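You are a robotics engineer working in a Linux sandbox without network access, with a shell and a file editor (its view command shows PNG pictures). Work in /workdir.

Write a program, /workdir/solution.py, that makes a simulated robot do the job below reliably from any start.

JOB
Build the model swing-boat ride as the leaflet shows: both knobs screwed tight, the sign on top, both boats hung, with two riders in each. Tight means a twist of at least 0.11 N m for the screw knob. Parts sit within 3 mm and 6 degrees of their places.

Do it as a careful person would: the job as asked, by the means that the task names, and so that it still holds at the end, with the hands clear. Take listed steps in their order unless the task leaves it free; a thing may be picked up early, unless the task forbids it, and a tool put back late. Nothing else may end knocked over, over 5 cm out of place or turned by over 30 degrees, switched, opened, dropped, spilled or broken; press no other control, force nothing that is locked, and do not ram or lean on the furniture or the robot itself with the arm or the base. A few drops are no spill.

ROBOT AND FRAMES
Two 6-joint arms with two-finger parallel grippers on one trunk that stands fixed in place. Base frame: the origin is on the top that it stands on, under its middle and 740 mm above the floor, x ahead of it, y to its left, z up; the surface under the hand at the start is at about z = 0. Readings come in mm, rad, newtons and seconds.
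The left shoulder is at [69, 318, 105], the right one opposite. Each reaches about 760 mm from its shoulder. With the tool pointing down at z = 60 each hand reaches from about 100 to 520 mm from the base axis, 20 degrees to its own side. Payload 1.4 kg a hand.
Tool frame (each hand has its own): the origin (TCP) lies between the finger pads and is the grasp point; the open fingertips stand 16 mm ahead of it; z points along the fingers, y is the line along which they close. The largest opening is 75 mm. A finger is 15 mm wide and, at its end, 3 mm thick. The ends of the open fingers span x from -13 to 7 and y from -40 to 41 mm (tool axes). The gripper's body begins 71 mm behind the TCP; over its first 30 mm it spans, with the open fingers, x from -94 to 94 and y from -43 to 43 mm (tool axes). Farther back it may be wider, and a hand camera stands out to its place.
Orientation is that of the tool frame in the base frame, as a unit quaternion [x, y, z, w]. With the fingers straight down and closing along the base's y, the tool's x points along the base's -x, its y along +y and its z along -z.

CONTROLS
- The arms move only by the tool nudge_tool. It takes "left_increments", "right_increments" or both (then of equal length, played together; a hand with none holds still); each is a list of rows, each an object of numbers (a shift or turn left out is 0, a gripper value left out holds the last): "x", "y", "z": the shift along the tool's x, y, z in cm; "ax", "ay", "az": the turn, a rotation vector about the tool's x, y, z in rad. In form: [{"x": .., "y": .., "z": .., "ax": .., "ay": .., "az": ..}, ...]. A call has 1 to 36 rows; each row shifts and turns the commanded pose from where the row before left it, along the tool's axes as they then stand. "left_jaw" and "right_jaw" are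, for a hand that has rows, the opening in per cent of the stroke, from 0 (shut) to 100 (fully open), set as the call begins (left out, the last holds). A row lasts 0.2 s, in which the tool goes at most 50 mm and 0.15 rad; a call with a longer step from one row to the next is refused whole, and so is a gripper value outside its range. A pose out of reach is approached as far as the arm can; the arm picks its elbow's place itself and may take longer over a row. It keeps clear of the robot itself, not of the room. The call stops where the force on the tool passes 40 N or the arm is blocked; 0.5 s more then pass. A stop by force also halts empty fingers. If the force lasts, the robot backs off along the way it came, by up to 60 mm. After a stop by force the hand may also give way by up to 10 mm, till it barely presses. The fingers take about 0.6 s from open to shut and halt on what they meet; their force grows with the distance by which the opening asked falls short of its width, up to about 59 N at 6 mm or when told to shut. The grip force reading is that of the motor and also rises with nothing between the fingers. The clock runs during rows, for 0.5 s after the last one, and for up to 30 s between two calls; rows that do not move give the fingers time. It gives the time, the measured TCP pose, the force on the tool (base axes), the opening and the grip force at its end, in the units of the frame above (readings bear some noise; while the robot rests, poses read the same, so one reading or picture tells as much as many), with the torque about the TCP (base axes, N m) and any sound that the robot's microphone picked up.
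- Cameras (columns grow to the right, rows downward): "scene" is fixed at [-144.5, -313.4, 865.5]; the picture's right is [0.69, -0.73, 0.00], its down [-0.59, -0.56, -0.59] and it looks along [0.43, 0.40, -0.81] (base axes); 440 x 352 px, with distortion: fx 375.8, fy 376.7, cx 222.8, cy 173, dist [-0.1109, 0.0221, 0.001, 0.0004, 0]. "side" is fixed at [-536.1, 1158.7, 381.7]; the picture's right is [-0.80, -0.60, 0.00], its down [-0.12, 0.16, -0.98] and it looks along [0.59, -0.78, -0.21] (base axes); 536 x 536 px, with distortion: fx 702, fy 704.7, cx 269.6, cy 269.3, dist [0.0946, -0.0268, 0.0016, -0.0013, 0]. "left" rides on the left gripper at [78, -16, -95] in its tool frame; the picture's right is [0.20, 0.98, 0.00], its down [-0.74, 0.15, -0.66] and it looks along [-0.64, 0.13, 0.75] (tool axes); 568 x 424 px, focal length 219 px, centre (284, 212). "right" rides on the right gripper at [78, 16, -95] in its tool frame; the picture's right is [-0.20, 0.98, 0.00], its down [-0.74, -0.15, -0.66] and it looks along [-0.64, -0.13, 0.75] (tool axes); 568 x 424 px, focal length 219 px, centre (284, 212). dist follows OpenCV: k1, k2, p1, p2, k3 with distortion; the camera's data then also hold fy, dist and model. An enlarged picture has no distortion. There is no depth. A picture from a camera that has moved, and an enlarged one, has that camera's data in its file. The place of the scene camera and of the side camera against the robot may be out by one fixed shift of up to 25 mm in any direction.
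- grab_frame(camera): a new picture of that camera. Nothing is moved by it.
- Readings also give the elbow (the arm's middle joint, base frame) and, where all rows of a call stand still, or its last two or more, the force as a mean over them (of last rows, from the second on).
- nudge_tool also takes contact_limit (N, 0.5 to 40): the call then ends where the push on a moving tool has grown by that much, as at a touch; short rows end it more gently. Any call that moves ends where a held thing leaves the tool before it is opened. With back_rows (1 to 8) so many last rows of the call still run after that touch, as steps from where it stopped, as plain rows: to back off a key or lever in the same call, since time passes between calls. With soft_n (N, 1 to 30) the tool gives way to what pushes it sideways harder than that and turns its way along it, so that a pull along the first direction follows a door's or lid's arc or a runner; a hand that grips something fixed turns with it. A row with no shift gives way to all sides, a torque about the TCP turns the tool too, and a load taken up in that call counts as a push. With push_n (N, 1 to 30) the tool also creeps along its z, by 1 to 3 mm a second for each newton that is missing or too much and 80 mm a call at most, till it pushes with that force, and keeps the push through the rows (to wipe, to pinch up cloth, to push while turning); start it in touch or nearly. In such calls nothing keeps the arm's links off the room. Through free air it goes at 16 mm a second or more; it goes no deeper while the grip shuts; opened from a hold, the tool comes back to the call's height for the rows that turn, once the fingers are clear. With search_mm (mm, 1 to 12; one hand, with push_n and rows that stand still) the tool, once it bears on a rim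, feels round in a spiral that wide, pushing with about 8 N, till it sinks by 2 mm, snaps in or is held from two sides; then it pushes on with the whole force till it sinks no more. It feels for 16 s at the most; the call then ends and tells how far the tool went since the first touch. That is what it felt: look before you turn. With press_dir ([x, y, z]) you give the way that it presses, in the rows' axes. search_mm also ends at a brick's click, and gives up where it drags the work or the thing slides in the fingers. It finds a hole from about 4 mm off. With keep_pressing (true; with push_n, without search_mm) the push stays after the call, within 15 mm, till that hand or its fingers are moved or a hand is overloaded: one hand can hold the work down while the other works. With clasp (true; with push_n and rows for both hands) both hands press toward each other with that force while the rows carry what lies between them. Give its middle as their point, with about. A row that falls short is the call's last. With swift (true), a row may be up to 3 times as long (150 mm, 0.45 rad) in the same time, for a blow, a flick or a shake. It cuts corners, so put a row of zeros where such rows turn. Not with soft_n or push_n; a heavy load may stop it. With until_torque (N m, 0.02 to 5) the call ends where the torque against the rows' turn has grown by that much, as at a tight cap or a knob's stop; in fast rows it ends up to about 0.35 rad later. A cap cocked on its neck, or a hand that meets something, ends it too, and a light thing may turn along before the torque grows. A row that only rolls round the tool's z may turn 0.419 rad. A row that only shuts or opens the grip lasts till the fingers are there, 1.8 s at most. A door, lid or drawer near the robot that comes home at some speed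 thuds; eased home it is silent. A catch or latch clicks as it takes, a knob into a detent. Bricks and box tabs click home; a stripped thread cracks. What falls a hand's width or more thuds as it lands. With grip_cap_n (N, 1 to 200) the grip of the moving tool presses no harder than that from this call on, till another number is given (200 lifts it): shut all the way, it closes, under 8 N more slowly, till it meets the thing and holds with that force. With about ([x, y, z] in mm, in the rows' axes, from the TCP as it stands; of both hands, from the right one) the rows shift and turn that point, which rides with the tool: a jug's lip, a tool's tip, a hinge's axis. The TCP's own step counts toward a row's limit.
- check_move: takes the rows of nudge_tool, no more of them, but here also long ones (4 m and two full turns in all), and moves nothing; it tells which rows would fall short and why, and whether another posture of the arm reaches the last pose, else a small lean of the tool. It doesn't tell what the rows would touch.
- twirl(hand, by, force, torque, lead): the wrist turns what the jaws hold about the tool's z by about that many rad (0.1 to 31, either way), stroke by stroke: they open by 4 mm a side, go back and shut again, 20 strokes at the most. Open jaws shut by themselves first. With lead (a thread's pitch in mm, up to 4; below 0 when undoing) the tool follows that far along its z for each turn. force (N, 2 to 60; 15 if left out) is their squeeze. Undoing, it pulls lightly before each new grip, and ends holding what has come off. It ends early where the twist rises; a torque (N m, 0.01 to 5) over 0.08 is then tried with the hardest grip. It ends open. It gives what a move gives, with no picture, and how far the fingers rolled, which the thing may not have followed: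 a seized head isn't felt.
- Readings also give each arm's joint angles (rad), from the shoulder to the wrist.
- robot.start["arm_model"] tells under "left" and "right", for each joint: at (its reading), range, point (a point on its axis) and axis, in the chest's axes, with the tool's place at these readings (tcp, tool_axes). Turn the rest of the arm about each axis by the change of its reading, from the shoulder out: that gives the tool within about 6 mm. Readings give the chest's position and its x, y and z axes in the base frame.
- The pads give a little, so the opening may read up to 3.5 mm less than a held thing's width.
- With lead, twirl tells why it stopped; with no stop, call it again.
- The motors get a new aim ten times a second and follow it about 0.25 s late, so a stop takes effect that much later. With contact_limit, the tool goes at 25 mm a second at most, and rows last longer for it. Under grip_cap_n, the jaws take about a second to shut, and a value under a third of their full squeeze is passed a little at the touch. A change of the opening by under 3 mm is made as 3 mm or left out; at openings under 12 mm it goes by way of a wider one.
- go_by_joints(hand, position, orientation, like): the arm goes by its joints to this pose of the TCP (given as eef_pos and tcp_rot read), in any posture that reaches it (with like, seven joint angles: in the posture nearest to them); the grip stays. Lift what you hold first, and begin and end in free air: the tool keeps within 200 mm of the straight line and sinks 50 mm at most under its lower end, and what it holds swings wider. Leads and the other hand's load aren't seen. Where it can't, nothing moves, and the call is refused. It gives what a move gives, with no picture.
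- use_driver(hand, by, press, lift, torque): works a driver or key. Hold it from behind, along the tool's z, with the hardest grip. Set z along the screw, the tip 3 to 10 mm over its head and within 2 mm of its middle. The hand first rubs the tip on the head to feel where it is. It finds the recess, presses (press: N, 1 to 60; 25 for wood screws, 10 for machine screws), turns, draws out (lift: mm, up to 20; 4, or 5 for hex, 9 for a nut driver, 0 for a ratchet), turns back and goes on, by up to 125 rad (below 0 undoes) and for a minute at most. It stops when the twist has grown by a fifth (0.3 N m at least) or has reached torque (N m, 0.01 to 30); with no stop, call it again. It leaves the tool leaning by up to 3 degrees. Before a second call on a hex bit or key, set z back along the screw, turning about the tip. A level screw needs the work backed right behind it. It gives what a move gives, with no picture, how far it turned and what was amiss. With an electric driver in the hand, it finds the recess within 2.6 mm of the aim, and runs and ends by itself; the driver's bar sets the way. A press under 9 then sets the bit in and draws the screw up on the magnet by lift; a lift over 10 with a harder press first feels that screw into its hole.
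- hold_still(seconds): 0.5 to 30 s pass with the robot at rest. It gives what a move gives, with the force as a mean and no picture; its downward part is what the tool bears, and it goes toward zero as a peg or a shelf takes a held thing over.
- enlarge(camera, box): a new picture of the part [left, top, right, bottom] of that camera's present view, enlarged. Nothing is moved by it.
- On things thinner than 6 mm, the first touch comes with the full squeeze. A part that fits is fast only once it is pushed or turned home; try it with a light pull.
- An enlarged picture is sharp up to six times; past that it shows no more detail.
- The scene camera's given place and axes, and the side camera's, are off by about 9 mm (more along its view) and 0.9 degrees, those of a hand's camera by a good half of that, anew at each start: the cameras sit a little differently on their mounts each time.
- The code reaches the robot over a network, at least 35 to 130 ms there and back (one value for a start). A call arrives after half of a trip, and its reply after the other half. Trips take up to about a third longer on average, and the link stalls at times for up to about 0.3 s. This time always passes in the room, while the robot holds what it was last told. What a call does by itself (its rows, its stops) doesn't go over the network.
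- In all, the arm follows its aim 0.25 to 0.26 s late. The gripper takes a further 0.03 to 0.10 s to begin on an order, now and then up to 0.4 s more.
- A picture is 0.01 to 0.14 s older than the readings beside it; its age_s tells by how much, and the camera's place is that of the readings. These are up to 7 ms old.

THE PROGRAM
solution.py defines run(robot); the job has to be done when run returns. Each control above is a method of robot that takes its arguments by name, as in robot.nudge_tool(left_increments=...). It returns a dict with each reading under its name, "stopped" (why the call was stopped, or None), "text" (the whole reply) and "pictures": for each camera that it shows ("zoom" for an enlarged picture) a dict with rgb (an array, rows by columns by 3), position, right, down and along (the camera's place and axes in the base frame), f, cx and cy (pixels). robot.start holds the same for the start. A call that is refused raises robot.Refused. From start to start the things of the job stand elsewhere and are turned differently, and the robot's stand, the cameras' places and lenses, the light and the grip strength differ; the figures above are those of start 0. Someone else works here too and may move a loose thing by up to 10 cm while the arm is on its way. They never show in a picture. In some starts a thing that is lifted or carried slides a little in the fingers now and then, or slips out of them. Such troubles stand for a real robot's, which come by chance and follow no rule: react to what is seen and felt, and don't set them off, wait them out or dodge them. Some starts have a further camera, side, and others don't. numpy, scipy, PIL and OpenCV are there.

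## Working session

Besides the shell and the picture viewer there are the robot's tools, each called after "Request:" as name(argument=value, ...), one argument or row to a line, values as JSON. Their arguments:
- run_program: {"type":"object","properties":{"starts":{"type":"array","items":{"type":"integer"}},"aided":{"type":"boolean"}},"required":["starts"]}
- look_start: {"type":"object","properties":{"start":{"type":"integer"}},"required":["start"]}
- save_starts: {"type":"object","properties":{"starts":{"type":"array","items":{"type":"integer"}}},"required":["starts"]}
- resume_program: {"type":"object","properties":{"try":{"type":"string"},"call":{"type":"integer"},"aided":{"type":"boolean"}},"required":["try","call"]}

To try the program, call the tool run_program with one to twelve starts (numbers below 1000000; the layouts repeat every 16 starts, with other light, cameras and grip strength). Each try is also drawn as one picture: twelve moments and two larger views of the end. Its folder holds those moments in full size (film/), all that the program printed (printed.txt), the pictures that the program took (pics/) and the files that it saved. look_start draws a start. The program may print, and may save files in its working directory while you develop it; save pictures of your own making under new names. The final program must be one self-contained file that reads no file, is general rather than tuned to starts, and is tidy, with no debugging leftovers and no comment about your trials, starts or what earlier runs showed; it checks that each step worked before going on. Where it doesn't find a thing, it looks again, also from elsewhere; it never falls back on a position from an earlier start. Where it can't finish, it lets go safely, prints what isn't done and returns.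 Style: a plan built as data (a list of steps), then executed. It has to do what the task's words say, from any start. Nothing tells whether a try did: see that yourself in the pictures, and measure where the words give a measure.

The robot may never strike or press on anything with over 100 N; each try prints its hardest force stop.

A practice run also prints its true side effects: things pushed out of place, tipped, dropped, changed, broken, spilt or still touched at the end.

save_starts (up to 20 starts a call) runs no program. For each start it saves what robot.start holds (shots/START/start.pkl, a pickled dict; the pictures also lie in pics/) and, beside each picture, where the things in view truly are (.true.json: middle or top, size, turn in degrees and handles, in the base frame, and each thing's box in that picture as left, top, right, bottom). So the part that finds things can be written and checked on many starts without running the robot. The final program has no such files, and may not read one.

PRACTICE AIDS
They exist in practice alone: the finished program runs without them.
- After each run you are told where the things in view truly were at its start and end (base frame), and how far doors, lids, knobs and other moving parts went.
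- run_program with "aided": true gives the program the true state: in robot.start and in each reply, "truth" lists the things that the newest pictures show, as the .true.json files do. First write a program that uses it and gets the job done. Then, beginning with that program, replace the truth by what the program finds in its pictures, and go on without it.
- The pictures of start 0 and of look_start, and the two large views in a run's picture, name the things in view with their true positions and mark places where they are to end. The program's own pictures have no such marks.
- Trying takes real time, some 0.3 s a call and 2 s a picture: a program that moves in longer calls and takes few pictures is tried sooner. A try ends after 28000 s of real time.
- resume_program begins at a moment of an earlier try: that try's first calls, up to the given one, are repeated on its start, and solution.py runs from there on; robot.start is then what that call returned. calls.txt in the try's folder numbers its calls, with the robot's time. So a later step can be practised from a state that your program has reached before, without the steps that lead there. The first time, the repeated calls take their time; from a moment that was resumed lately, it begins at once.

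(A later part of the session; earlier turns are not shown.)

```bash
cd /workdir; ls runs | tail -15; ls runs/071_start7009 | head -30; cat runs/071_start7009/printed.txt; wc -l runs/071_start7009/calls.txt; wc -l dev/p*.py
```

```text
070_start533
070_start534
070_start536
071_start7000
071_start7001
071_start7002
071_start7003
071_start7004
071_start7005
071_start7006
071_start7007
071_start7008
071_start7009
071_start7010
071_start7011
calls.txt
film
film.png
pics
printed.txt
solution.py
mount left boat: the boat does not sit in its place
mount left boat: no hand can take the boat
mount left boat: no hand can take the boat
mount left boat: no hand can take the boat
mount left boat: no hand can take the boat
mount left boat: no hand can take the boat
mount left boat: no hand can take the boat
mount left boat: no hand can take the boat
Not done: mount left boat, mount far rider of the right boat, mount near rider of the right boat, mount far rider of the left boat, mount near rider of the left boat, centre right boat, centre left boat
846 runs/071_start7009/calls.txt
    11 dev/p0_head.py
   164 dev/p1_geom.py
   139 dev/p2_vision.py
    84 dev/p3_kin.py
    72 dev/p4_parts.py
   146 dev/p5_track.py
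   148 dev/p6_arm.py
   165 dev/p7_plan.py
   128 dev/p8_act.py
   190 dev/p8a_find.py
   148 dev/p8b_scout.py
   273 dev/p9_steps.py
   250 dev/p9a_build.py
   209 dev/p9b_run.py
  2127 total
```

```bash
cd /workdir; cat dev/p9b_run.py; cat dev/p9_steps.py
```

```text
# ---------------------------------------------------------------- the plan

# Kind: the shifts from its place that the part passes (the last is where it is brought first),
# the height over its origin and the radius of the spot where it meets the model, and its play when it is let go.
Way = collections.namedtuple("Way", "stations height radius play", defaults=[(0, 0, 0)])
WAYS = {
    "frame": Way([(0, 0, 0), (0, 0, 30)], 0, 52),
    "beam": Way([(0, 0, 0), (0, 0, 33)], 0, 115),
    "knob": Way([(0, 0, 0), (0, 0, 22)], 5, 30, (0, 0, 6.5)),
    "sign": Way([(0, 0, 0), (0, 0, 23)], 5, 40),
    "boat": Way([(0, 0, 0), (0, 0, 17), (0, 35, 17), (0, 70, 17)], PIVOT, 45, (4.5, 0, 0)),
    "rider": Way([(0, 0, SEAT_DEPTH - 6), (0, 0, SEAT_DEPTH + 15)], SEAT_DEPTH, 30),
}
# What is gripped: how far aslant (degrees) it should stand, how far it may be shifted (mm), the gain worth a move.
# The knobs' last twist turns the base back by some degrees.
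FACINGS = {"base": (62, 96, 0.5), "ride": (53, 0, 1.8)}
Step = collections.namedtuple("Step", "action name kind place on", defaults=(None, None, "base"))
KNOBS = {"right knob": shift(SLOT_X, 0, BEAM_AXIS + BEAM_HALF), "left knob": shift(-SLOT_X, 0, BEAM_AXIS + BEAM_HALF)}
BOATS = {"right boat": shift(HANGER_X, 0, BEAM_AXIS - PIVOT), "left boat": shift(-HANGER_X, 0, BEAM_AXIS - PIVOT)}
PLAN = [
    Step("rise", "hands"),
    Step("survey", "kit"),
    Step("face", "base"),
    Step("mount", "right A-frame", "frame", shift(SLOT_X, 0, BASE_TOP)),
    Step("mount", "left A-frame", "frame", shift(-SLOT_X, 0, BASE_TOP)),
    Step("mount", "cross beam", "beam", shift(z=BEAM_AXIS)),
    *(Step(action, knob, "knob", place) for knob, place in KNOBS.items() for action in ("mount", "tighten")),
    Step("face", "ride"),
    Step("mount", "sign", "sign", shift(z=BEAM_AXIS + BEAM_HALF)),
    *(Step("mount", boat, "boat", place) for boat, place in BOATS.items()),
    *(Step("mount", f"{seat} rider of the {boat}", "rider", shift(0, side * SEAT_Y, DECK - SEAT_DEPTH), boat)
      for boat in BOATS for seat, side in (("far", 1), ("near", -1))),
    *(Step("centre", boat, "boat", place) for boat, place in BOATS.items()),
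]
ATTEMPTS = 8


class Builder(Fitter):
    """Carries out the plan's steps."""

    def __init__(self, robot):
        super().__init__(robot)
        self.fitted = {"base": self.base}

    def awkwardness(self, T, wanted):
        """How ill a pose of the base suits the left arm, which needs it at half its reach and turned aslant."""
        out = T[:2, 3] - self.left.kin.points[0, :2]
        beyond = np.linalg.norm(out) - 278
        aslant = np.degrees(wrap(np.radians(heading(T) + 90) - np.arctan2(out[1], out[0])))
        return (beyond / 35) ** 2 + ((aslant - wanted - beyond / 10) / 6) ** 2

    def face(self, step):
        """Slides the base round on the table till the left hand can get at every place on it."""
        base, (wanted, far, gain) = self.base, FACINGS[step.name]
        for _ in range(3):
            start = base.pose
            cost = lambda T: self.awkwardness(T, wanted) + np.linalg.norm(gap(start, T) * [1, 1, 0, 0, 0, 40]) / 70
            others = [(body.shape, body.pose) for body in self.things() if base not in (body, body.parent)]
            clearance = lambda T: min(apart(*other, base.shape, T, 20) for other in others + self.fixtures[1:])
            least = min(5.0, clearance(start))
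            goals = sorted((shift(*spot, 0) @ start @ spin(Z, turned)
                            for spot in grid(8, [(-far, far + 1)] * 2) for turned in range(-60, 101, 4)), key=cost)
            for goal in itertools.takewhile(lambda T: cost(T) < cost(start) - gain, goals):
                if clearance(goal) > 12 and all(clearance(between(start, goal, k / 5)) >= least for k in range(1, 5)):
                    grip = self.best_grip(base, step.name, [between(start, goal, k / 3) for k in range(4)])
                    if grip:
                        self.drag(grip, goal)
                        break
            else:
                return

    def best_grip(self, thing, kind, poses):
        """The grip that leaves the open left hand the most room with the thing at all these poses, if any."""
        space, rated = self.space(self.left, [thing], True), {}
        for grip in grips_for(HOLDS[kind]):
            passed = [shift(z=grip.hover) @ poses[0], *poses]
            merit = space.merit([T @ grip.pose for T in passed], [grip.opening] * len(passed), 1.0)
            if merit is not None:
                rated[grip] = merit + grip.merit
        return max(rated, key=rated.get, default=None)

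    def drag(self, grip, goal):
        arm, base = self.left, self.base
        self.make_way(arm, [goal @ grip.pose])
        self.grasp(arm, base, grip)
        self.lean_to(arm, *(shift(z=1) @ between(base.pose, goal, k / 8) for k in range(1, 9)), pace=10)
        self.let_go(arm, None, upright(base.pose, 0), spread(4, 4, 0.05, 0.02, 0.02, 4))
        arm.forget(0.3)
        self.look([arm], apply(base.pose, grip.point), 40)
        self.glide(arm, shift(z=grip.hover) @ base.pose @ grip.pose)
        base.loosen(STANDING * 2)
        self.scan(self.view(arm))

    def mount(self, step):
        """Fetches a part, fits it, and sees that it sits in its place."""
        arm, parent, way = self.left, self.fitted[step.on], WAYS[step.kind]
        stations = lambda: [parent.pose @ step.place @ shift(*offset) for offset in way.stations]
        spot = lambda: apply(parent.pose @ step.place, way.height * Z)
        if not arm.held:
            self.fetch(step.kind, stations())
        thing, turned = arm.held, self.turned(arm, stations())
        place = lambda: parent.pose @ step.place @ turned
        poses = [T @ turned @ inverse(thing.local) for T in stations()]
        self.make_way(arm, poses)
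        self.travel(arm, poses[-1])
        self.post(poses, spot(), way.radius)
        thing.loosen(SLID, arm.pose)
        if parent.kind == "boat":
            self.swung(parent)
        self.check(arm, self.base, self.base.pose)
        self.watch(spot(), way.radius + 15, slide=SLID)
        getattr(self, "fit_" + step.kind)(arm, place, parent)
        self.withdraw(arm)
        self.accept(thing, place, way)
        self.fitted[step.name] = thing

    def accept(self, thing, place, way):
        """Looks at a part that has been let go; unless it sits right, it counts as loose again."""
        point, play = way.height * Z, np.array(way.play)
        for shaken in (0.3, 2):
            match = self.watch(apply(place(), point), way.radius + 25, shaken).get(thing, 0)
            off = self.offset(thing, place, point)
            within = np.clip(off, -play, play)
            if match > SEEN and np.linalg.norm(off - within) < 2.8:
                if thing.kind != "boat":
                    thing.put(thing.parent, place() @ shift(*within), spread(0.3, 0.3, 0.15, 0.2, 0.2, 0.3))
                return
            self.scan(self.view(self.left))
            thing.loosen(spread(1, 1, 1, 1, 1, 1))
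        thing.put(None, thing.pose, spread(1, 1, 1, 1, 1, 1))
        thing.found = match > SEEN
        raise Setback(f"the {thing.kind} does not sit in its place")

    def tighten(self, step):
        Screwing(self, self.left, self.fitted[step.name], lambda: self.base.pose @ step.place).run()

    def centre(self, step):
        """Sees that a boat hangs midway between its collars, and sets it there if not."""
        arm, boat = self.left, self.fitted[step.name]
        place = lambda: self.base.pose @ step.place
        pivot = lambda: apply(place(), PIVOT * Z)
        if not arm.held:
            self.post([arm.pose], pivot(), 45)
            self.swung(boat)
            boat.loosen(spread(x=2))
            self.watch(pivot(), 70, 0.3)
            if abs(self.offset(boat, place, boat.shape.middle)[0]) < 1.8:
                return
            grip = self.best_grip(boat, "hung boat", [boat.pose, place()])
            if grip is None:
                raise Setback("the hand has no room at the hook")
            self.grasp(arm, boat, grip)
        self.post([arm.pose], pivot(), 45)
        self.watch(pivot(), 45)
        self.hang(arm, place)
        self.withdraw(arm)
        self.watch(pivot(), 70, 0.3)
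        if abs(self.offset(boat, place, boat.shape.middle)[0]) > 2.2:
            raise Setback("the boat does not stay midway between its collars")

    def recover(self, keep):
        """Gets the hands clear after a setback; only the left one may keep what it holds, and only if told to."""
        with contextlib.suppress(Setback):
            if not self.right.held:
                self.make_way(self.left, [self.left.pose])
        for arm in self.arms:
            with contextlib.suppress(Setback):
                thing = arm.held
                if thing is self.base or thing and arm.width < arm.grip.width - 4.5:
                    self.let_go(arm, None, upright(thing.pose, 0), STANDING * 4)
                    thing.found = thing is self.base
                if self.space(arm).room(arm.q, arm.width, 10) < 10:
                    self.withdraw(arm)
                if arm.held and not (keep and arm is self.left):
                    self.put_down(arm)

    def execute(self, plan):
        """Gives the steps that are not done."""
        for index, step in enumerate(plan):
            for attempt in range(ATTEMPTS):
                try:
                    if self.surveyed and self.missing() and not (self.left.held and self.base.found):
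                        self.search(8)
                    getattr(self, step.action)(step)
                    break
                except Setback as setback:
                    print(f"{step.action} {step.name}: {setback}")
                    self.recover(attempt % 3 != 1 and step.kind != "rider")
            else:
                return plan[index:]
        return []

    def finish(self):
        """Leaves the hands empty and clear of the model, and lets the boats come to rest."""
        for arm in self.arms:
            with contextlib.suppress(Setback):
                if arm.held:
                    self.abandon(arm)
                self.park(arm)
        self.robot.hold_still(seconds=5)


def run(robot):
    builder = Builder(robot)
    undone = builder.execute(PLAN)
    builder.finish()
    print("Not done: " + ", ".join(f"{step.action} {step.name}" for step in undone) if undone else "The ride is built.")


# ---------------------------------------------------------------- handling the parts

IN_HAND = spread(0.8, 0.3, 0.8, 0.5, 0.6, 0.5)
CREEP = spread(0.8, 0.12, 0.8, 0.25, 0.7, 0.25)
SLID = spread(2.5, 0.2, 2.5, 0.5, 3.5, 0.5)
TURNS = {"frame": (0, 180), "beam": (0, 180), "sign": (0,), "boat": (0,), "knob": ALL_ROUND, "rider": ALL_ROUND}
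EVERY_WAY = 0, 45, -45, 90, -90, 135, -135, 180
# Shares of a thing's outline that match. A base that is shifted along one of its edges still matches there.
UNMOVED, SEEN, GONE = 0.55, 0.35, 0.12


def upright(T, height):
    return shift(*T[:2, 3], height) @ spin(Z, heading(T))


class Handler(Scout):
    """Picks things up and lets them go."""

    def look(self, arms, point, radius):
        """Looks closely at a spot; a camera that has moved far also takes in its whole view."""
        pictures = [self.view(arm) for arm in arms
                    if np.linalg.norm(gap(arm.viewed, arm.pose) * [1, 1, 1, 200, 200, 200]) > 25]
        return self.study(pictures + [self.zoom(arm, point, radius) for arm in arms])

    def watch(self, point, radius, shaken=0.0, slide=CREEP):
        """Looks with both hands at a spot, after a move in which the held thing may have slid or touched."""
        arm = self.left
        if arm.held:
            arm.held.loosen(slide * (0.5 + 2 * shaken), arm.pose)
        if shaken:
            arm.forget(0.2 * shaken)
            self.base.loosen(STANDING * shaken)
        match = self.look(self.arms, point, radius)
        if arm.held and arm.held.kind != "rider" and match.get(arm.held, 1) < SEEN:
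            self.regain(arm)
        return match

    def regain(self, arm):
        """Finds the held thing again after it has swivelled between the pads."""
        thing, world, fits = arm.held, self.world, []
        pictures = [self.view(each) for each in self.arms]
        middle = apply(thing.pose, thing.shape.middle)
        pictures += [self.zoom(each, middle, thing.shape.radius + 15) for each in self.arms]
        start, pads = world.save(), arm.pose @ shift(z=8)
        for angle in sorted(range(-40, 41, 8), key=abs):
            world.restore(start)
            thing.put(arm, pads @ spin(Y, angle) @ inverse(pads) @ thing.pose, SLID, pads)
            fits.append((world.fit(pictures, [thing]).get(thing, 0), world.save()))
            if fits[-1][0] > 2 * SEEN:
                break
        match, fitted = max(fits, key=lambda fit: fit[0])
        world.restore(fitted if match > SEEN else start)
        if match <= SEEN:
            raise Setback(f"the {thing.kind} is not seen in the hand")

    def ends(self, arm, thing, stations, kind=None):
        """The merit of each grip with which the arm can have the thing at the stations and let go at the first."""
        space, merits = self.space(arm, [thing], True), {}
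        for grip in grips_for(HOLDS[kind or thing.kind]):
            widths = [grip.release] + [grip.width] * (len(stations) - 1)
            merit = space.merit([T @ grip.pose for T in stations], widths, 1.0)
            if merit is not None:
                merits[grip.hold, grip.azimuth, grip.tilt] = merit
        return merits

    def choose(self, arm, thing, T, ends):
        """The best grip for taking the thing from the pose T to one of the ends; None if there is none."""
        space, rated = self.space(arm, [thing], True), {}
        for grip in grips_for(dict.fromkeys(hold for hold, _, _ in ends)):
            keys = [(grip.hold, (grip.azimuth + turned) % 360, grip.tilt) for turned in TURNS[thing.kind]]
            if any(key in ends for key in keys):
                merit = space.merit([shift(z=up) @ T @ grip.pose for up in (0, grip.hover)], [grip.opening] * 2, 1.0)
                if merit is not None:
                    rated[grip] = merit + grip.merit + max(ends[key] for key in keys if key in ends)
        return max(rated, key=rated.get, default=None)

    def turned(self, arm, stations):
        """The turn about its own axis in which the held thing is best brought to the stations."""
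        space, rated = self.space(arm, [arm.held], True), {}
        for width in (arm.grip.release, arm.width):
            for turned in TURNS[arm.held.kind]:
                poses = [T @ spin(Z, turned) @ inverse(arm.held.local) for T in stations]
                merit = space.merit(poses, [width] + [arm.width] * (len(poses) - 1), 0.4)
                if merit is not None:
                    rated[turned] = merit
            if rated:
                return spin(Z, max(rated, key=rated.get))
        raise Setback(f"the {arm.held.kind} can't be brought to its place as it is held")

    def check(self, arm, thing, planned):
        """Makes sure, in the hand's whole view, that a thing still stands about where it was planned for."""
        picture, least = self.view(arm), UNMOVED if thing is self.base else GONE
        if self.scan(picture).get(thing, GONE) < least:
            second = self.view(self.other(arm))
            self.scan(second)
            thing.found = thing.found and self.study([picture, second]).get(thing, 1) > least
        turns_matter = len(TURNS.get(thing.kind, ())) < 3
        if not thing.found or np.linalg.norm(gap(planned, thing.pose) * [1, 1, 1, 60, 60, 60 * turns_matter]) > 18:
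            raise Setback(f"the {thing.kind} is not where it was")

    def reach(self, arm, thing, grip):
        """Brings the open fingers round the thing from above, making sure that it is still there."""
        over = lambda height: shift(z=height) @ thing.pose @ grip.pose
        hover, planned = grip.hover, thing.pose
        self.make_way(arm, [over(hover), over(0)])
        if arm.width > grip.opening + 4:
            self.jaw(arm, grip.opening)
        self.travel(arm, over(hover))
        self.jaw(arm, grip.opening)
        self.check(arm, thing, planned)
        for height, lower in ((hover, hover / 3), (hover / 3, 0), (0, 0)):
            if self.look([arm], apply(thing.pose, grip.point), 40).get(thing, 0) < SEEN:
                self.check(arm, thing, planned)
            if np.linalg.norm(gap(arm.pose, over(height))[:3]) > (4 if height else 1.5):
                self.glide(arm, over(height))
            if height:
                self.glide(arm, over(lower))

    def grasp(self, arm, thing, grip):
        self.reach(arm, thing, grip)
        self.jaw(arm, 0)
        if not grip.width - 4 < arm.width < grip.width + 2:
            self.jaw(arm, grip.opening)
            thing.found = False
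            raise Setback(f"the fingers missed the {thing.kind}")
        off = apply(inverse(arm.pose) @ thing.pose, grip.point)[1]
        thing.put(arm, arm.pose @ shift(y=-off) @ inverse(arm.pose) @ thing.pose, IN_HAND, arm.pose)
        arm.held, arm.grip = thing, grip

    def pick(self, arm, thing, grip):
        self.grasp(arm, thing, grip)
        space, lifts = self.space(arm), [shift(z=grip.hover * part) @ arm.pose for part in (1, 0.5, 0.2)]
        self.glide(arm, max(lifts, key=lambda T: space.hand_room(T, arm.width, 0.5)), 4)
        thing.loosen(SLID * 0.6, arm.pose)
        self.look([arm], apply(thing.pose, thing.shape.middle), thing.shape.radius)

    def carry(self, arm, T, pace=6.0, free=True):
        """Takes the held thing straight to a pose nearby."""
        self.glide(arm, T @ inverse(arm.held.local), pace, free)

    def lean_to(self, arm, *poses, pace=2.5):
        """Aims the held thing at these poses in turn; it stays behind where it meets something."""
        self.follow(arm, [arm.joints_near(T @ inverse(arm.held.local)) for T in poses], pace, False)

    def settle(self, arm, T, point, tolerance, tries=5):
        """Brings the held thing to a pose, till its point is within the tolerance (mm across, mm up, degrees)."""
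        for _ in range(tries):
            miss = apply(arm.held.pose, point) - apply(T, point)
            turned = np.degrees(gap(T, arm.held.pose)[5])
            if np.all(abs(np.r_[np.linalg.norm(miss[:2]), miss[2], turned]) < tolerance):
                break
            self.carry(arm, T)

    def stir(self, arm, T, force, sway, twist):
        """Pushes the held thing down toward a pose while it sways (mm) and twists (degrees) less and less."""
        lead, commands = arm.lead(-force * Z, T[:3, 3]), []
        for row in range(30):
            size, phase = min(1, (row + 1) / 3, (29 - row) / 12), 2 * np.pi * row
            stirred = T @ shift(size * sway * np.sin(phase / 7), size * sway * np.sin(phase / 9.5))
            q = arm.joints_near(stirred @ spin(Z, size * twist * np.sin(phase / 8.2)) @ inverse(arm.held.local))
            commands.append(q + lead * min(1, (row + 2) / 18))
        self.send(arm, commands)

    def let_go(self, arm, parent, T, doubt):
        """Stops pushing and opens the fingers; the thing is then taken to stand at T, on this parent."""
        self.send(arm, [(arm.command + arm.q) / 2, arm.q])
        arm.held.put(parent, T, doubt)
        arm.held = None
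        self.jaw(arm, arm.grip.release)

    def withdraw(self, arm):
        """Takes the open fingers clear of what they stand round."""
        space, T = self.space(arm), arm.pose

        def worth(end):
            rooms = [space.room(arm.joints_for(between(T, end, k / 4)), arm.width, 14) for k in range(1, 5)]
            return 3 * min(rooms) + sum(rooms) - 10 * np.linalg.norm(gap(T, end)[3:])

        ends = [shift(z=up) @ T @ shift(z=-back) @ spin(Y, -tilt)
                for up, back in ((0, 38), (18, 26), (30, 12), (38, 0), (-8, 38)) for tilt in (0, 8, 16, -8)]
        self.glide(arm, max(ends, key=worth))

    def free_spots(self, thing, arms, stride=1, turns=(0,), rest=np.eye(4)):
        """Poses at which a thing can rest by itself, those that lie best for these arms first."""
        cells, corners = grid(20, ((160, 500), AREA[1])), apply(rest, thing.shape.corners)
        rest = pose(-np.r_[apply(rest, thing.shape.middle)[:2], corners[:, 2].min()]) @ rest
        outward = [cells - arm.kin.points[0, :2] for arm in arms]
        cost = sum((np.linalg.norm(way, axis=1) - 380) ** 2 for way in outward)
        plain = min(self.things("board"), key=lambda board: board.pose[1, 3], default=None)
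        others = [(body.shape, body.pose) for body in self.things() if body not in (thing, plain)] + self.fixtures[1:]
        for k, turned in itertools.product(np.argsort(cost)[::stride], turns):
            facing = np.degrees(np.mean([np.arctan2(*way[k, ::-1]) for way in outward]))
            T = shift(*cells[k]) @ spin(Z, facing - 90 + turned) @ rest
            footprint = apply(T, thing.shape.corners)[:, :2] + circle(6, 4)[:, None]
            floors = self.floor(footprint.reshape(-1, 2))
            T = shift(z=floors[0]) @ T
            if np.ptp(floors) == 0 and all(apart(*other, thing.shape, T, 40) >= 40 for other in others):
                yield T

    def stand(self, arm, T):
        """Sets the held thing down at a pose."""
        thing, T = arm.held, T @ self.turned(arm, [T, shift(z=25) @ T])
        self.make_way(arm, [T @ inverse(thing.local)])
        self.travel(arm, shift(z=25) @ T @ inverse(thing.local))
        thing.loosen(SLID, arm.pose)
        for height in (7, -1.5):
            self.look([arm], T[:3, 3] + 15 * Z, 60)
            self.carry(arm, shift(z=height) @ T, 3, height > 0)
        if fallen(thing):
            self.let_go(arm, None, thing.pose, spread(2, 2, 2, 3, 3, 3))
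        else:
            self.let_go(arm, None, upright(thing.pose, T[2, 3]), STANDING * 2.5)
        self.withdraw(arm)
        self.scan(self.view(arm))

    def put_down(self, arm):
        for T in itertools.islice(self.free_spots(arm.held, [arm], 3, EVERY_WAY), 120):
            with contextlib.suppress(Setback):
                if arm.held:
                    self.stand(arm, T)

    def abandon(self, arm):
        """Lowers the held thing where it is till it touches something, and lets it go."""
        height = apply(arm.held.pose, arm.held.shape.corners)[:, 2].min()
        with contextlib.suppress(Setback):
            lowering = [arm.joints_near(shift(z=-height * k / 8) @ arm.pose) for k in range(1, 9)]
            self.send(arm, lowering, contact_limit=12)
        self.let_go(arm, None, arm.held.pose, STANDING)
        self.withdraw(arm)

    def transfer(self, arm, thing, spots):
        """The arm sets a thing down at the first of these poses that it can; tells whether there was one."""
        kind = "fallen boat" if fallen(thing) else "awkward beam" if thing.kind == "beam" else thing.kind
        for T in spots if self.ends(arm, thing, [thing.pose], kind) else ():
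            grip = self.choose(arm, thing, thing.pose, self.ends(arm, thing, [T, shift(z=25) @ T], kind))
            if grip:
                self.pick(arm, thing, grip)
                self.stand(arm, T)
                return True
        return False

    def relay(self, thing, ends):
        """Stands a thing where the left hand can take it; a fallen boat may first have to be brought into the open."""
        spots = lambda count, *options: itertools.islice(self.free_spots(thing, self.arms, *options), count)
        handy = lambda T: self.choose(self.left, thing, T, ends)
        stages = [filter(handy, spots(40)), filter(handy, spots(160, 5, EVERY_WAY))]
        if fallen(thing):
            stages += [spots(160, 5, EVERY_WAY), spots(80, 5, EVERY_WAY, LYING @ spin(Z, 180 * (thing.pose[2, 0] > 0)))]
        return any(self.transfer(arm, thing, poses)
                   for stage in stages for arm, poses in zip(self.arms[::-1], itertools.tee(stage)))

    def fetch(self, kind, stations):
        """The left hand takes a loose thing of this kind so that it can bring it to the stations."""
        loose = sorted((thing for thing in self.things(kind) if thing.parent is None),
                       key=lambda thing: np.linalg.norm(gap(thing.pose, stations[0])[:3]))
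        if not loose:
            raise Setback(f"no loose {kind} is found")
        ends = self.ends(self.left, loose[0], stations)
        if not ends:
            raise Setback(f"the place of the {kind} is out of reach")
        for _ in range(4):
            loose = [thing for thing in loose if thing.found]
            if any(self.relay(thing, ends) for thing in loose if fallen(thing)):
                continue
            for thing in loose:
                grip = self.choose(self.left, thing, thing.pose, ends)
                if grip:
                    return self.pick(self.left, thing, grip)
            if not any(self.relay(thing, ends) for thing in loose if not fallen(thing)):
                break
        raise Setback(f"no hand can take the {kind}")
```

```bash
cd /workdir; cat dev/p9a_build.py; cat dev/p8a_find.py
```

```text
# ---------------------------------------------------------------- fitting the parts

class Fitter(Handler):
    """Each routine begins with the part held over its place and ends with the fingers open round it."""

    def offset(self, thing, place, point=(0, 0, 0)):
        """How far a point of a thing is from where it belongs, in the place's axes."""
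        return apply(inverse(place()) @ thing.pose, point) - point

    def best_ways(self, arm, liking, poses):
        """Sorts ways by how well they are liked and by the room that these poses of the held thing leave the hand."""
        space = self.space(arm, [arm.held])
        merits = {way: space.merit([T @ inverse(arm.held.local) for T in poses(way)], [arm.width] * 2, 0.4, 14)
                  for way in liking}
        return sorted((way for way in liking if merits[way] is not None), key=lambda way: -merits[way] - liking[way])

    def tuck(self, arm, place, half, depth, tilt, roll):
        """Feeds a tenon into its slot: a tilted corner finds the slot's walls, then the part is set upright."""
        def at(along, across, height, part=1.0, way=None):
            u, w = np.array(way or best)[:, None] * half[2]
            corner = half[0] * u + half[1] * w - depth * Z
            leaning = turn(np.cross(Z, u * tilt + w * roll) * np.radians(part))
            return place() @ pose(corner + along * u + across * w + (depth + height) * Z, leaning) @ shift(*-corner)

        thing, (length, width) = arm.held, half[2]
        corners = dict.fromkeys(itertools.product(SIDES, SIDES), 0)
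        ways = self.best_ways(arm, corners, lambda way: [at(-5, -3, 4, way=way), at(3, 2.5, -4.5, way=way)])
        sunk = lambda: depth - self.offset(thing, place, corner)[2]
        overshoot = lambda: abs(self.offset(thing, place, corner) @ width)
        for best, dip in zip(itertools.cycle(np.repeat(ways or list(corners), 2, 0)), (2.0, 2.8, 2.0, 1.2, 2.2, 3.4)):
            corner = half[0] * best[0] * length + half[1] * best[1] * width - depth * Z
            self.carry(arm, at(-5, -3, 4))
            self.watch(place()[:3, 3], half[0] + 22, 0.3)
            self.settle(arm, at(-5, -3, 2.5), corner, (1.3, 1.3, 0.6))
            self.lean_to(arm, at(-5, -3, -dip), at(-3, 3.5, -dip - 0.5), at(3, 2.5, -4.5), pace=1.5)
            if sunk() > 1 + overshoot() / 2:
                self.lean_to(arm, at(3, 0.5, -5, 0), at(2, 0, -9, 0))
                if sunk() < 6.5 and overshoot() < 3.5:
                    self.stir(arm, at(1.5, 0, -9, 0), 0.5, 1.5, 1.8)
            if sunk() > 5.5:
                self.lean_to(arm, place())
                self.stir(arm, place(), 1.5, 1, 1)
                self.watch(place()[:3, 3], half[0] + 22, 1)
                if self.offset(thing, place)[2] < 2.5:
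                    return self.let_go(arm, self.base, place(), spread(1, 1, 1.5, 1, 1, 1))
            self.glide(arm, shift(z=max(0.0, sunk()) + 4) @ arm.pose, 3, False)
        raise Setback(f"the {thing.kind} does not go into its slot")

    def fit_frame(self, arm, place, _):
        self.tuck(arm, place, (30, 6, (Y, X)), TENON_DEPTH, 6, 7)

    def fit_sign(self, arm, place, _):
        self.tuck(arm, place, (12, 3, (X, Y)), TAB_DEPTH, 9, 9)

    def fit_beam(self, arm, place, base):
        """Lowers the beam's two holes over the frames' studs."""
        at = lambda height: place() @ shift(z=height)
        height = lambda: self.offset(arm.held, place)[2]
        for _ in range(6):
            self.carry(arm, at(26))
            self.watch(place()[:3, 3], 110, 0.3)
            self.settle(arm, at(23.5), np.zeros(3), (0.8, 1.2, 0.3))
            self.lean_to(arm, at(16), pace=1.5)
            if height() > 18.3:
                self.stir(arm, at(16), 0, 2, 1)
            if height() < 18.3:
                self.lean_to(arm, at(0))
                self.stir(arm, at(0), 1.5, 1, 0.5)
                self.watch(place()[:3, 3], 110, 1)
                if height() < 2.5:
                    return self.let_go(arm, base, place(), spread(1, 1, 1.5, 1, 1, 1))
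            self.glide(arm, shift(z=26 - height()) @ arm.pose, 3, False)
        raise Setback("the beam does not go over the studs")

    def fit_knob(self, arm, place, base):
        """Sets the knob on its stud, where the thread takes it up."""
        at = lambda height: place() @ shift(z=height)
        knob = arm.held
        for _ in range(8):
            self.carry(arm, at(12))
            self.watch(place()[:3, 3] + 10 * Z, 28)
            self.settle(arm, at(11), np.zeros(3), (0.4, 1, 5), 8)
            self.lean_to(arm, at(8), pace=1)
            self.stir(arm, at(7.5), 2.5, 0.8, 0)
            self.watch(place()[:3, 3] + 10 * Z, 28, 0.2)
            height = self.offset(knob, place)[2]
            if height < 7.6:
                return self.let_go(arm, base, at(height), spread(0.5, 0.5, 0.5, 0.3, 0.3))
        raise Setback("the knob does not take the thread")

    def fit_boat(self, arm, place, _):
        """Brings the hook in over the bar from behind and lowers it between the collars."""
        for behind, above, pace in ((28, 17, 10), (0, 16, 5)):
            self.carry(arm, place() @ shift(0, behind, above), pace)
            self.watch(apply(place(), PIVOT * Z), 45)
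            self.settle(arm, place() @ shift(0, behind, above), PIVOT * Z, (1.5, 2, 2))
        self.hang(arm, place)

    def hang(self, arm, place):
        self.settle(arm, place() @ shift(z=4), PIVOT * Z, (0.7, 1.5, 1.5))
        self.lean_to(arm, place() @ shift(z=-0.7))
        self.watch(apply(place(), PIVOT * Z), 45, 0.3)
        boat = arm.held
        along = self.offset(boat, place, PIVOT * Z)[0]
        self.let_go(arm, self.base, place() @ shift(along), spread(1, 0.5, 0.5, 0, 0.5, 1))
        self.swung(boat)

    def swung(self, boat, amount=1.0):
        boat.loosen(spread(0.3, 0.1, 0.1, 3, 0.7, 1) * amount, boat.pose @ shift(z=PIVOT))

    def fit_rider(self, arm, place, boat):
        """Slips the tilted rider's low edge into the seat and sets it upright; the hanging boat follows."""
        def at(way, ahead, height, part=1.0):
            leaning = spin(Z, way[0]) @ shift(ahead, 0, SEAT_DEPTH + height) @ spin(Y, way[1] * part)
            return place() @ leaning @ shift(-RIDER_RADIUS) @ spin(Z, -way[0])

        rider, seat = arm.held, lambda: apply(place(), SEAT_DEPTH * Z)
        outward = unit((place()[:3, 3] - boat.pose[:3, 3]) * [1, 1, 0])
        liking = {(azimuth, tilt): tilt / 12 + 0.5 * outward @ (place() @ spin(Z, azimuth))[:3, 0]
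                  for azimuth in range(0, 360, 20) for tilt in (11, 14, 17)}
        ways = self.best_ways(arm, liking, lambda way: [at(way, 4, 5), at(way, 10, -3.5)])
        for way, dip in zip(ways, (1.5, 1.5, 2.3, 0.8, 1.5)):
            self.carry(arm, at(way, 4.5, 5), 10)
            self.post([arm.pose, at(way, 9.5, -7, 0) @ inverse(rider.local)], seat(), 15)
            self.swung(boat)
            self.watch(seat(), 30)
            self.settle(arm, at(way, 4.5, 2.2), apply(spin(Z, way[0]), RIDER_RADIUS * X), (0.6, 0.8, 5), 6)
            self.lean_to(arm, at(way, 5, -dip), at(way, 10, -dip - 2), pace=1.5)
            self.lean_to(arm, at(way, 10, -4.5, 0.5), at(way, 9.5, -7, 0), pace=1.5)
            for shaken in (0.3, 1):
                self.swung(boat, 2)
                self.watch(seat(), 30, shaken)
                off = self.offset(rider, place)
                if off[2] < SEAT_DEPTH - 4.2 and np.linalg.norm(off[:2]) < 2.3:
                    self.let_go(arm, boat, place(), spread(0.7, 0.7, 3, 1.5, 1.5))
                    return self.swung(boat, 2)
            self.glide(arm, shift(z=SEAT_DEPTH - off[2] + 5) @ arm.pose, 3, False)
            rider.loosen(SLID * 0.6, arm.pose)
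        raise Setback("the rider does not go into its seat")


class Screwing:
    """Turns a knob down its stud stroke by stroke, with a grip so light that it slips once the knob is seated.

    A firm grip then turns it on till the base begins to follow on the table, which takes some 0.24 N m,
    or till the soft wrist lags so far behind its aim that the twist is as great.
    """
    LIGHT_GRIP, STEP, LAG_LIMIT = 15, 5, 1.9

    def __init__(self, hands, arm, knob, place):
        self.hands, self.arm, self.knob, self.place = hands, arm, knob, place
        self.grip, self.first, self.last = self.widest_sweep()
        self.angle = self.first

    def widest_sweep(self):
        """The grip that can turn the knob the farthest at a time, with the first and last angle of a stroke."""
        place, (hold,), sweeps = self.place(), HOLDS["knob"], []
        ends = self.hands.ends(self.arm, self.knob, [place, place @ shift(z=hold.hover)])
        for _, azimuth, tilt in ends:
            keys = [(hold, (azimuth - turned) % 360, tilt) for turned in range(0, 131, 10)]
            merits = [ends[key] for key in itertools.takewhile(ends.__contains__, keys)]
            worth = len(merits) + min(merits) + np.mean(merits) - abs(tilt - 15) / 15
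            sweeps.append((worth, azimuth, tilt, len(merits) - 1))
        _, azimuth, tilt, steps = max(sweeps, default=(0, 0, 0, 0))
        if steps < 3:
            raise Setback("the hand has no room to turn the knob")
        return Grip(hold, 0, tilt), azimuth, azimuth - 10 * steps

    @property
    def height(self):
        return apply(inverse(self.place()), self.knob.pose[:3, 3])[2]

    def at(self, angle, up=0.0):
        return self.place() @ shift(z=self.height + up) @ spin(Z, angle) @ self.grip.pose

    def sweep(self, end, gripping):
        """Turns the hand about the knob's axis; gives how far (degrees) it stays behind."""
        angles = np.linspace(self.angle, end, int(abs(end - self.angle) / 13) + 2)[1:]
        up = gap(self.at(self.angle), self.arm.pose)[2] - 2 if gripping else 0
        postures = [self.arm.joints_near(self.at(angle, up)) for angle in angles]
        self.angle = end
        self.hands.follow(self.arm, postures, 26, not gripping)
        return np.degrees(gap(self.at(end), self.arm.pose)[5])

    def aim(self, up=0.0):
        """Sees how high the knob stands, and centres the open fingers on it."""
        hands, arm = self.hands, self.arm
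        self.knob.put(hands.base, self.place() @ shift(z=self.height), spread(0.4, 0.4, 0.4, 0.3, 0.3))
        hands.base.loosen(STANDING * 0.5)
        hands.look([arm], self.place()[:3, 3] + 10 * Z, 28)
        if np.linalg.norm(gap(arm.pose, self.at(self.angle, up))[:3]) > 1.5:
            hands.glide(arm, self.at(self.angle, up))

    def facing(self):
        """Sees how the base is turned (rad)."""
        self.hands.base.loosen(spread(1, 1, 0.05, 0.02, 0.02, 3), self.place())
        self.hands.study([self.hands.view(arm) for arm in self.hands.arms])
        return np.radians(heading(self.place()))

    @contextlib.contextmanager
    def stroke(self, force):
        """Within this, the fingers hold the knob at the beginning of a stroke."""
        hands, arm = self.hands, self.arm
        if self.angle != self.first:
            self.sweep(self.first, False)
        self.aim()
        try:
            hands.jaw(arm, 0, force)
            if arm.width < self.grip.width - 4:
                raise Setback("the knob is not on its stud")
            yield
        finally:
            hands.send(arm, [arm.q])
            hands.jaw(arm, self.grip.release)

    def resists(self):
        """Turns in short steps; tells whether the knob is tight before the stroke ends."""
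        lags, facing = [0, 0], self.facing()
        while self.angle > self.last:
            lags = lags[-2:] + [self.sweep(self.angle - self.STEP, True)]
            before, facing = facing, self.facing()
            if np.median(lags) > self.LAG_LIMIT or np.degrees(wrap(before - facing)) > 0.4 * self.STEP:
                return True
        return False

    def run(self):
        hands, arm, hover = self.hands, self.arm, self.grip.hover
        poses = [self.at(angle, up) for angle in range(self.last, self.first + 1, 10) for up in (0, hover)]
        hands.make_way(arm, poses)
        hands.jaw(arm, self.grip.release)
        hands.travel(arm, self.at(self.angle, hover))
        hands.post(poses, self.place()[:3, 3], 60)
        hands.check(arm, hands.base, hands.base.pose)
        for up in (hover / 2, 0):
            self.aim(up)
        for _ in range(0, int(360 * self.height / PITCH), self.first - self.last):
            with self.stroke(self.LIGHT_GRIP):
                self.sweep(self.last, True)
        if self.height > 2:
            raise Setback("the knob does not go down its thread")
        for _ in range(0, 720, self.first - self.last):
            with self.stroke(FULL_GRIP):
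                if self.resists():
                    break
        else:
            raise Setback("the knob does not get tight")
        self.knob.put(hands.base, self.place(), spread(0.3, 0.3, 0.15, 0.2, 0.2))
        hands.glide(arm, self.at(self.angle, hover))


# ---------------------------------------------------------------- finding things

KIT = {"base": 1, "board": 2, "frame": 2, "beam": 1, "boat": 2, "knob": 2, "rider": 4, "sign": 1}
# Kind: search step (mm), step and span of its turn (degrees), the colour that gives it away.
SEARCH = {"base": (8, 5, 180, "lawn"), "board": (10, 5, 180, "wood"), "frame": (4, 8, 180, "red"),
          "beam": (4, 3, 180, "yellow"), "boat": (4, 8, 180, "orange"), "knob": (3, 360, 360, "blue"),
          "sign": (3, 10, 180, "white"), "rider": (2.5, 360, 360, "blue")}
FLAT = "base", "board"
SURE = 0.58, 0.72
AREA = (60, 560), (-440, 760)


def grid(step, area=AREA):
    return np.stack(np.meshgrid(*(np.arange(low, high, step) for low, high in area)), -1).reshape(-1, 2)


class Skin:
    """Points spread evenly over a shape's coloured faces, with their normals and colours."""

    def __init__(self, shape):
        count = 900 if shape.radius > 130 else 260
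        solids = [solid for solid in shape.solids if solid.colour in COLOURS]
        triangles = np.vstack([solid.triangles for solid in solids])
        areas = np.linalg.norm(np.cross(triangles[:, 1] - triangles[:, 0], triangles[:, 2] - triangles[:, 0]), axis=1)
        pick = np.searchsorted(np.cumsum(areas) / areas.sum(), (np.arange(count) + 0.5) / count)
        a, b = np.sqrt(np.arange(count) * 0.7549 % 1), np.arange(count) * 0.5698 % 1
        points = np.einsum("nk,nkj->nj", np.c_[1 - a, a * (1 - b), a * b], triangles[pick])
        normals = np.vstack([solid.normals for solid in solids])[pick]
        colours = np.concatenate([[solid.colour] * len(solid.triangles) for solid in solids])[pick]
        bare = np.all([solid.depth(points + 0.3 * normals) > 0 for solid in shape.solids], axis=0)
        self.points, self.normals, self.colours = points[bare], normals[bare], colours[bare]


def shadow(picture, scene):
    """Marks the pixels that the shapes cover."""
    covered = np.zeros(picture.size[::-1], np.uint8)
    for shape, T in scene:
        for solid in shape.solids:
            corners = apply(T, solid.corners)
            if corners[:, 2].max() > 20:
                pixels = picture.project(np.maximum(corners, [-np.inf, -np.inf, 8]))
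                cv2.fillConvexPoly(covered, cv2.convexHull(pixels.round().astype(np.int32)), 1)
    return covered


def floor_points(picture, height):
    """Where each pixel's ray meets a level plane (far away where it doesn't)."""
    C = picture.camera.pose
    rays = picture.rays(grid(1, [(0, size) for size in picture.size])) @ C[:3, :3].T
    return (C[:3, 3] + rays * (height - C[2, 3]) / np.minimum(rays[:, 2:], -1e-3)).reshape(*picture.size[::-1], 3)


class Evidence:
    """What one picture's colours say for and against a kind of thing standing somewhere."""

    def __init__(self, picture, shape, covering, boards):
        self.picture, self.view = picture, inverse(picture.camera.pose)
        self.skin, self.radius = Skin(shape), shape.radius
        self.names, self.layers = np.unique(self.skin.colours, return_inverse=True)
        cover, wood = (shadow(picture, [(body.shape, self.view @ body.pose) for body in bodies])
                       for bodies in (covering, boards))
        levels = [cv2.morphologyEx(likeness(picture.rgb, name), cv2.MORPH_CLOSE, np.ones((5, 5)))
                  for name in self.names]
        levels = np.array([cv2.GaussianBlur(level, (0, 0), 1.0) for level in levels])
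        telling = np.array([wood | (name != "white") for name in self.names]) * (1 - cover)
        worth = 0.6 * levels + 1.4 * np.max(levels * telling, axis=0) - 0.8 + 1e-4
        self.worth = np.pad(worth * telling, ((0, 0), (1, 1), (1, 1)))

    def read(self, points, layers):
        """Above 0 for each point that has its colour, below 0 if not; 0 where the picture tells nothing."""
        seen = apply(self.view, points)
        pixels = np.clip(self.picture.project(seen) + 1.5, 0, self.picture.size + 1).astype(int)
        return self.worth[layers, pixels[..., 1], pixels[..., 0]] * (seen[..., 2] > 30)

    def weigh(self, spots, T):
        """For the thing at T, shifted to each spot: its matching area, that as a share, and the share in view."""
        points, normals = apply(T, self.skin.points), self.skin.normals @ T[:3, :3].T
        facing = np.maximum(unit(self.picture.camera.pose[:3, 3] - spots - points.mean(0)) @ normals.T, 0)
        used = facing.max(0) > 0
        facing, worth = facing[:, used], self.read(spots[:, None] + points[used], self.layers[used])
        matching, whole = np.sum(facing * worth, 1), facing.sum(1)
        return matching, matching / whole, np.sum(facing * (worth != 0), 1) / whole

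    def best(self, spots, poses):
        """Up to three places, well apart, at which one of the poses matches; the best first."""
        matching, share, shown = np.transpose([self.weigh(spots, T) for T in poses], (1, 0, 2))
        matching[(share < 0.35 * shown) | (shown < 0.55)] = 0
        for _ in range(3):
            way, k = np.unravel_index(matching.argmax(), matching.shape)
            if matching[way, k] > 0:
                yield pose(spots[k]) @ poses[way]
            matching[:, np.linalg.norm(spots - spots[k], axis=1) < 0.7 * self.radius] = 0


class Finder(Hands):
    """Finds the kit's things in the hands' pictures."""

    def calibrate(self, picture, arm):
        """Learns a camera's colour cast from the grey table, and where it sits from the fingers that it shows."""
        spots, rgb = floor_points(picture, 0)[..., :2], picture.rgb
        table = np.all((spots > np.array(AREA)[:, 0]) & (spots < np.array(AREA)[:, 1] - [100, 0]), axis=2)
        table &= (np.ptp(rgb, axis=2) < 0.33 * rgb.max(2)) & (rgb.max(2) > 0.35) & (rgb.max(2) < 0.9)
        if table.sum() > 2000:
            gains = np.clip(GREY / np.median(rgb[table] / rgb[table][:, 1:2], axis=0), 0.8, 1.25).astype(np.float32)
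            arm.camera.gains, picture.rgb, arm.lens.rgb = arm.camera.gains * gains, rgb * gains, arm.lens.rgb * gains
        start, fits = self.world.save(), []
        for ahead in (-12, 0, 12, 20):
            self.world.restore(start)
            arm.camera.local = arm.camera.local @ shift(z=ahead)
            fits.append((sum(self.world.fit([arm.lens], arm.fingers).values()), self.world.save()))
        self.world.restore(max(fits, key=lambda fit: fit[0])[1])

    def floor(self, spots):
        """Height of what a thing would stand on at each spot (x, y)."""
        heights = np.zeros(len(spots))
        for body in self.things(*FLAT):
            local = apply(inverse(body.pose), np.c_[spots, heights])
            heights[np.all(abs(local[:, :2]) < body.shape.high[:2], axis=1)] = body.shape.high[2]
        return heights

    def evidence(self, picture, body):
        covering = [other for other in self.world.bodies if other.shape and other.found and other is not body
                    and (other.kind not in FLAT or other.kind == body.kind)]
        return Evidence(picture, body.shape, covering, self.things(*FLAT))

    def guesses(self, picture, body, area):
        """Poses at which a thing would cover patches of its own colours; a boat that was seen before may also lie."""
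        shape, (step, turn_step, span, telltale) = body.shape, SEARCH[body.kind]
        evidence, spots = self.evidence(picture, body), grid(step, area)
        spots = np.c_[spots, self.floor(spots) * (body.kind not in FLAT)]
        if body.kind not in FLAT:
            spots = spots[np.linalg.norm(spots - picture.camera.pose[:3, 3], axis=1) < 2.5 * picture.f]
            spots = spots[(spots[:, 2] > 0) | (len(self.things("board")) == KIT["board"])]
        middle = next(solid for solid in shape.solids if solid.colour == telltale).middle
        rests = [(shift(z=14) if body.kind == "beam" else np.eye(4), span)]
        if body.kind == "boat" and self.surveyed:
            rests.append((LYING, 360))
        for rest, span in rests:
            rest = pose(-apply(rest, middle) * [1, 1, 0]) @ rest
            near = np.c_[circle(4, 4), np.zeros(4)] + apply(rest, middle)
            likely = spots[evidence.read(spots[:, None] + near, list(evidence.names).index(telltale)).max(1) > 0]
            if len(likely):
                yield from evidence.best(likely, [spin(Z, yaw) @ rest for yaw in range(-180, span - 180, turn_step)])

    def adopt(self, picture, body, guess, least, anew=True):
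        """Tries a thing at a guessed pose; it stays there if its outline then matches the picture's edges this well."""
        world, start, fits = self.world, self.world.save(), []
        if anew and any(apart(other.shape, other.pose, body.shape, shift(z=6) @ guess, 5) < -4
                        for other in self.things()
                        if other is not body and (other.kind in FLAT) == (body.kind in FLAT)):
            return False
        natural = body.pose if body.found or self.surveyed else spin(Z, -90)
        height, tilt = (6, 7) if lean(guess) > 35 else (3 if body.kind == "beam" else 0.05, 0.02)
        ways = sorted((guess, guess @ spin(Z, 180)), key=lambda T: -T[:3, 0] @ natural[:3, 0])
        for T in ways if body.kind == "boat" else ways[:1]:
            if anew:
                body.put(None, T, spread(60, 60, height, tilt, tilt, 15), pose(T[:3, 3]))
            body.found = True
            world.anchor(picture, body, T, SEARCH[body.kind][0] * (1 if body.kind in FLAT else 0.6))
            fits.append((world.fit([picture], [body]).get(body, 0), world.save()))
            world.restore(start)
        match, fitted = fits[-1] if fits[-1][0] > fits[0][0] + 0.1 else fits[0]
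        world.restore(fitted if match > least else start)
        if match > least:
            body.sightings = 1
        return match > least

    def discover(self, picture, kinds):
        """Looks through a picture for the things of these kinds that are not yet found."""
        for kind in kinds:
            for body in [body for body in self.world.bodies if body.kind == kind and not body.found]:
                if not any(self.adopt(picture, body, T, SURE[kind in FLAT]) for T in self.guesses(picture, body, AREA)):
                    break

    def confirm(self, picture, body, match):
        """Seeks a poorly matched thing round its place; it counts as lost if its colours are gone from there."""
        if fallen(body) and self.adopt(picture, body, body.pose, max(SURE[0], match + 0.1)):
            return
        if match > SURE[body.kind in FLAT] - 0.1:
            body.sightings += 1
            return
        _, (share,), (shown,) = self.evidence(picture, body).weigh(np.zeros((1, 3)), body.pose)
        if shown < 0.6 or np.linalg.norm((inverse(picture.camera.pose) @ body.pose)[:3, 3]) > 2.3 * picture.f:
            return
        area = np.clip(body.pose[:2, 3:] + [-125, 125], *np.array(AREA).T[..., None])
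        least = max(SURE[body.kind in FLAT], match + 0.15)
        if not any(self.adopt(picture, body, T, least) for T in self.guesses(picture, body, area)):
            body.found = share > -0.15 * shown and (match > 0.3 or body.sightings > 1)
```

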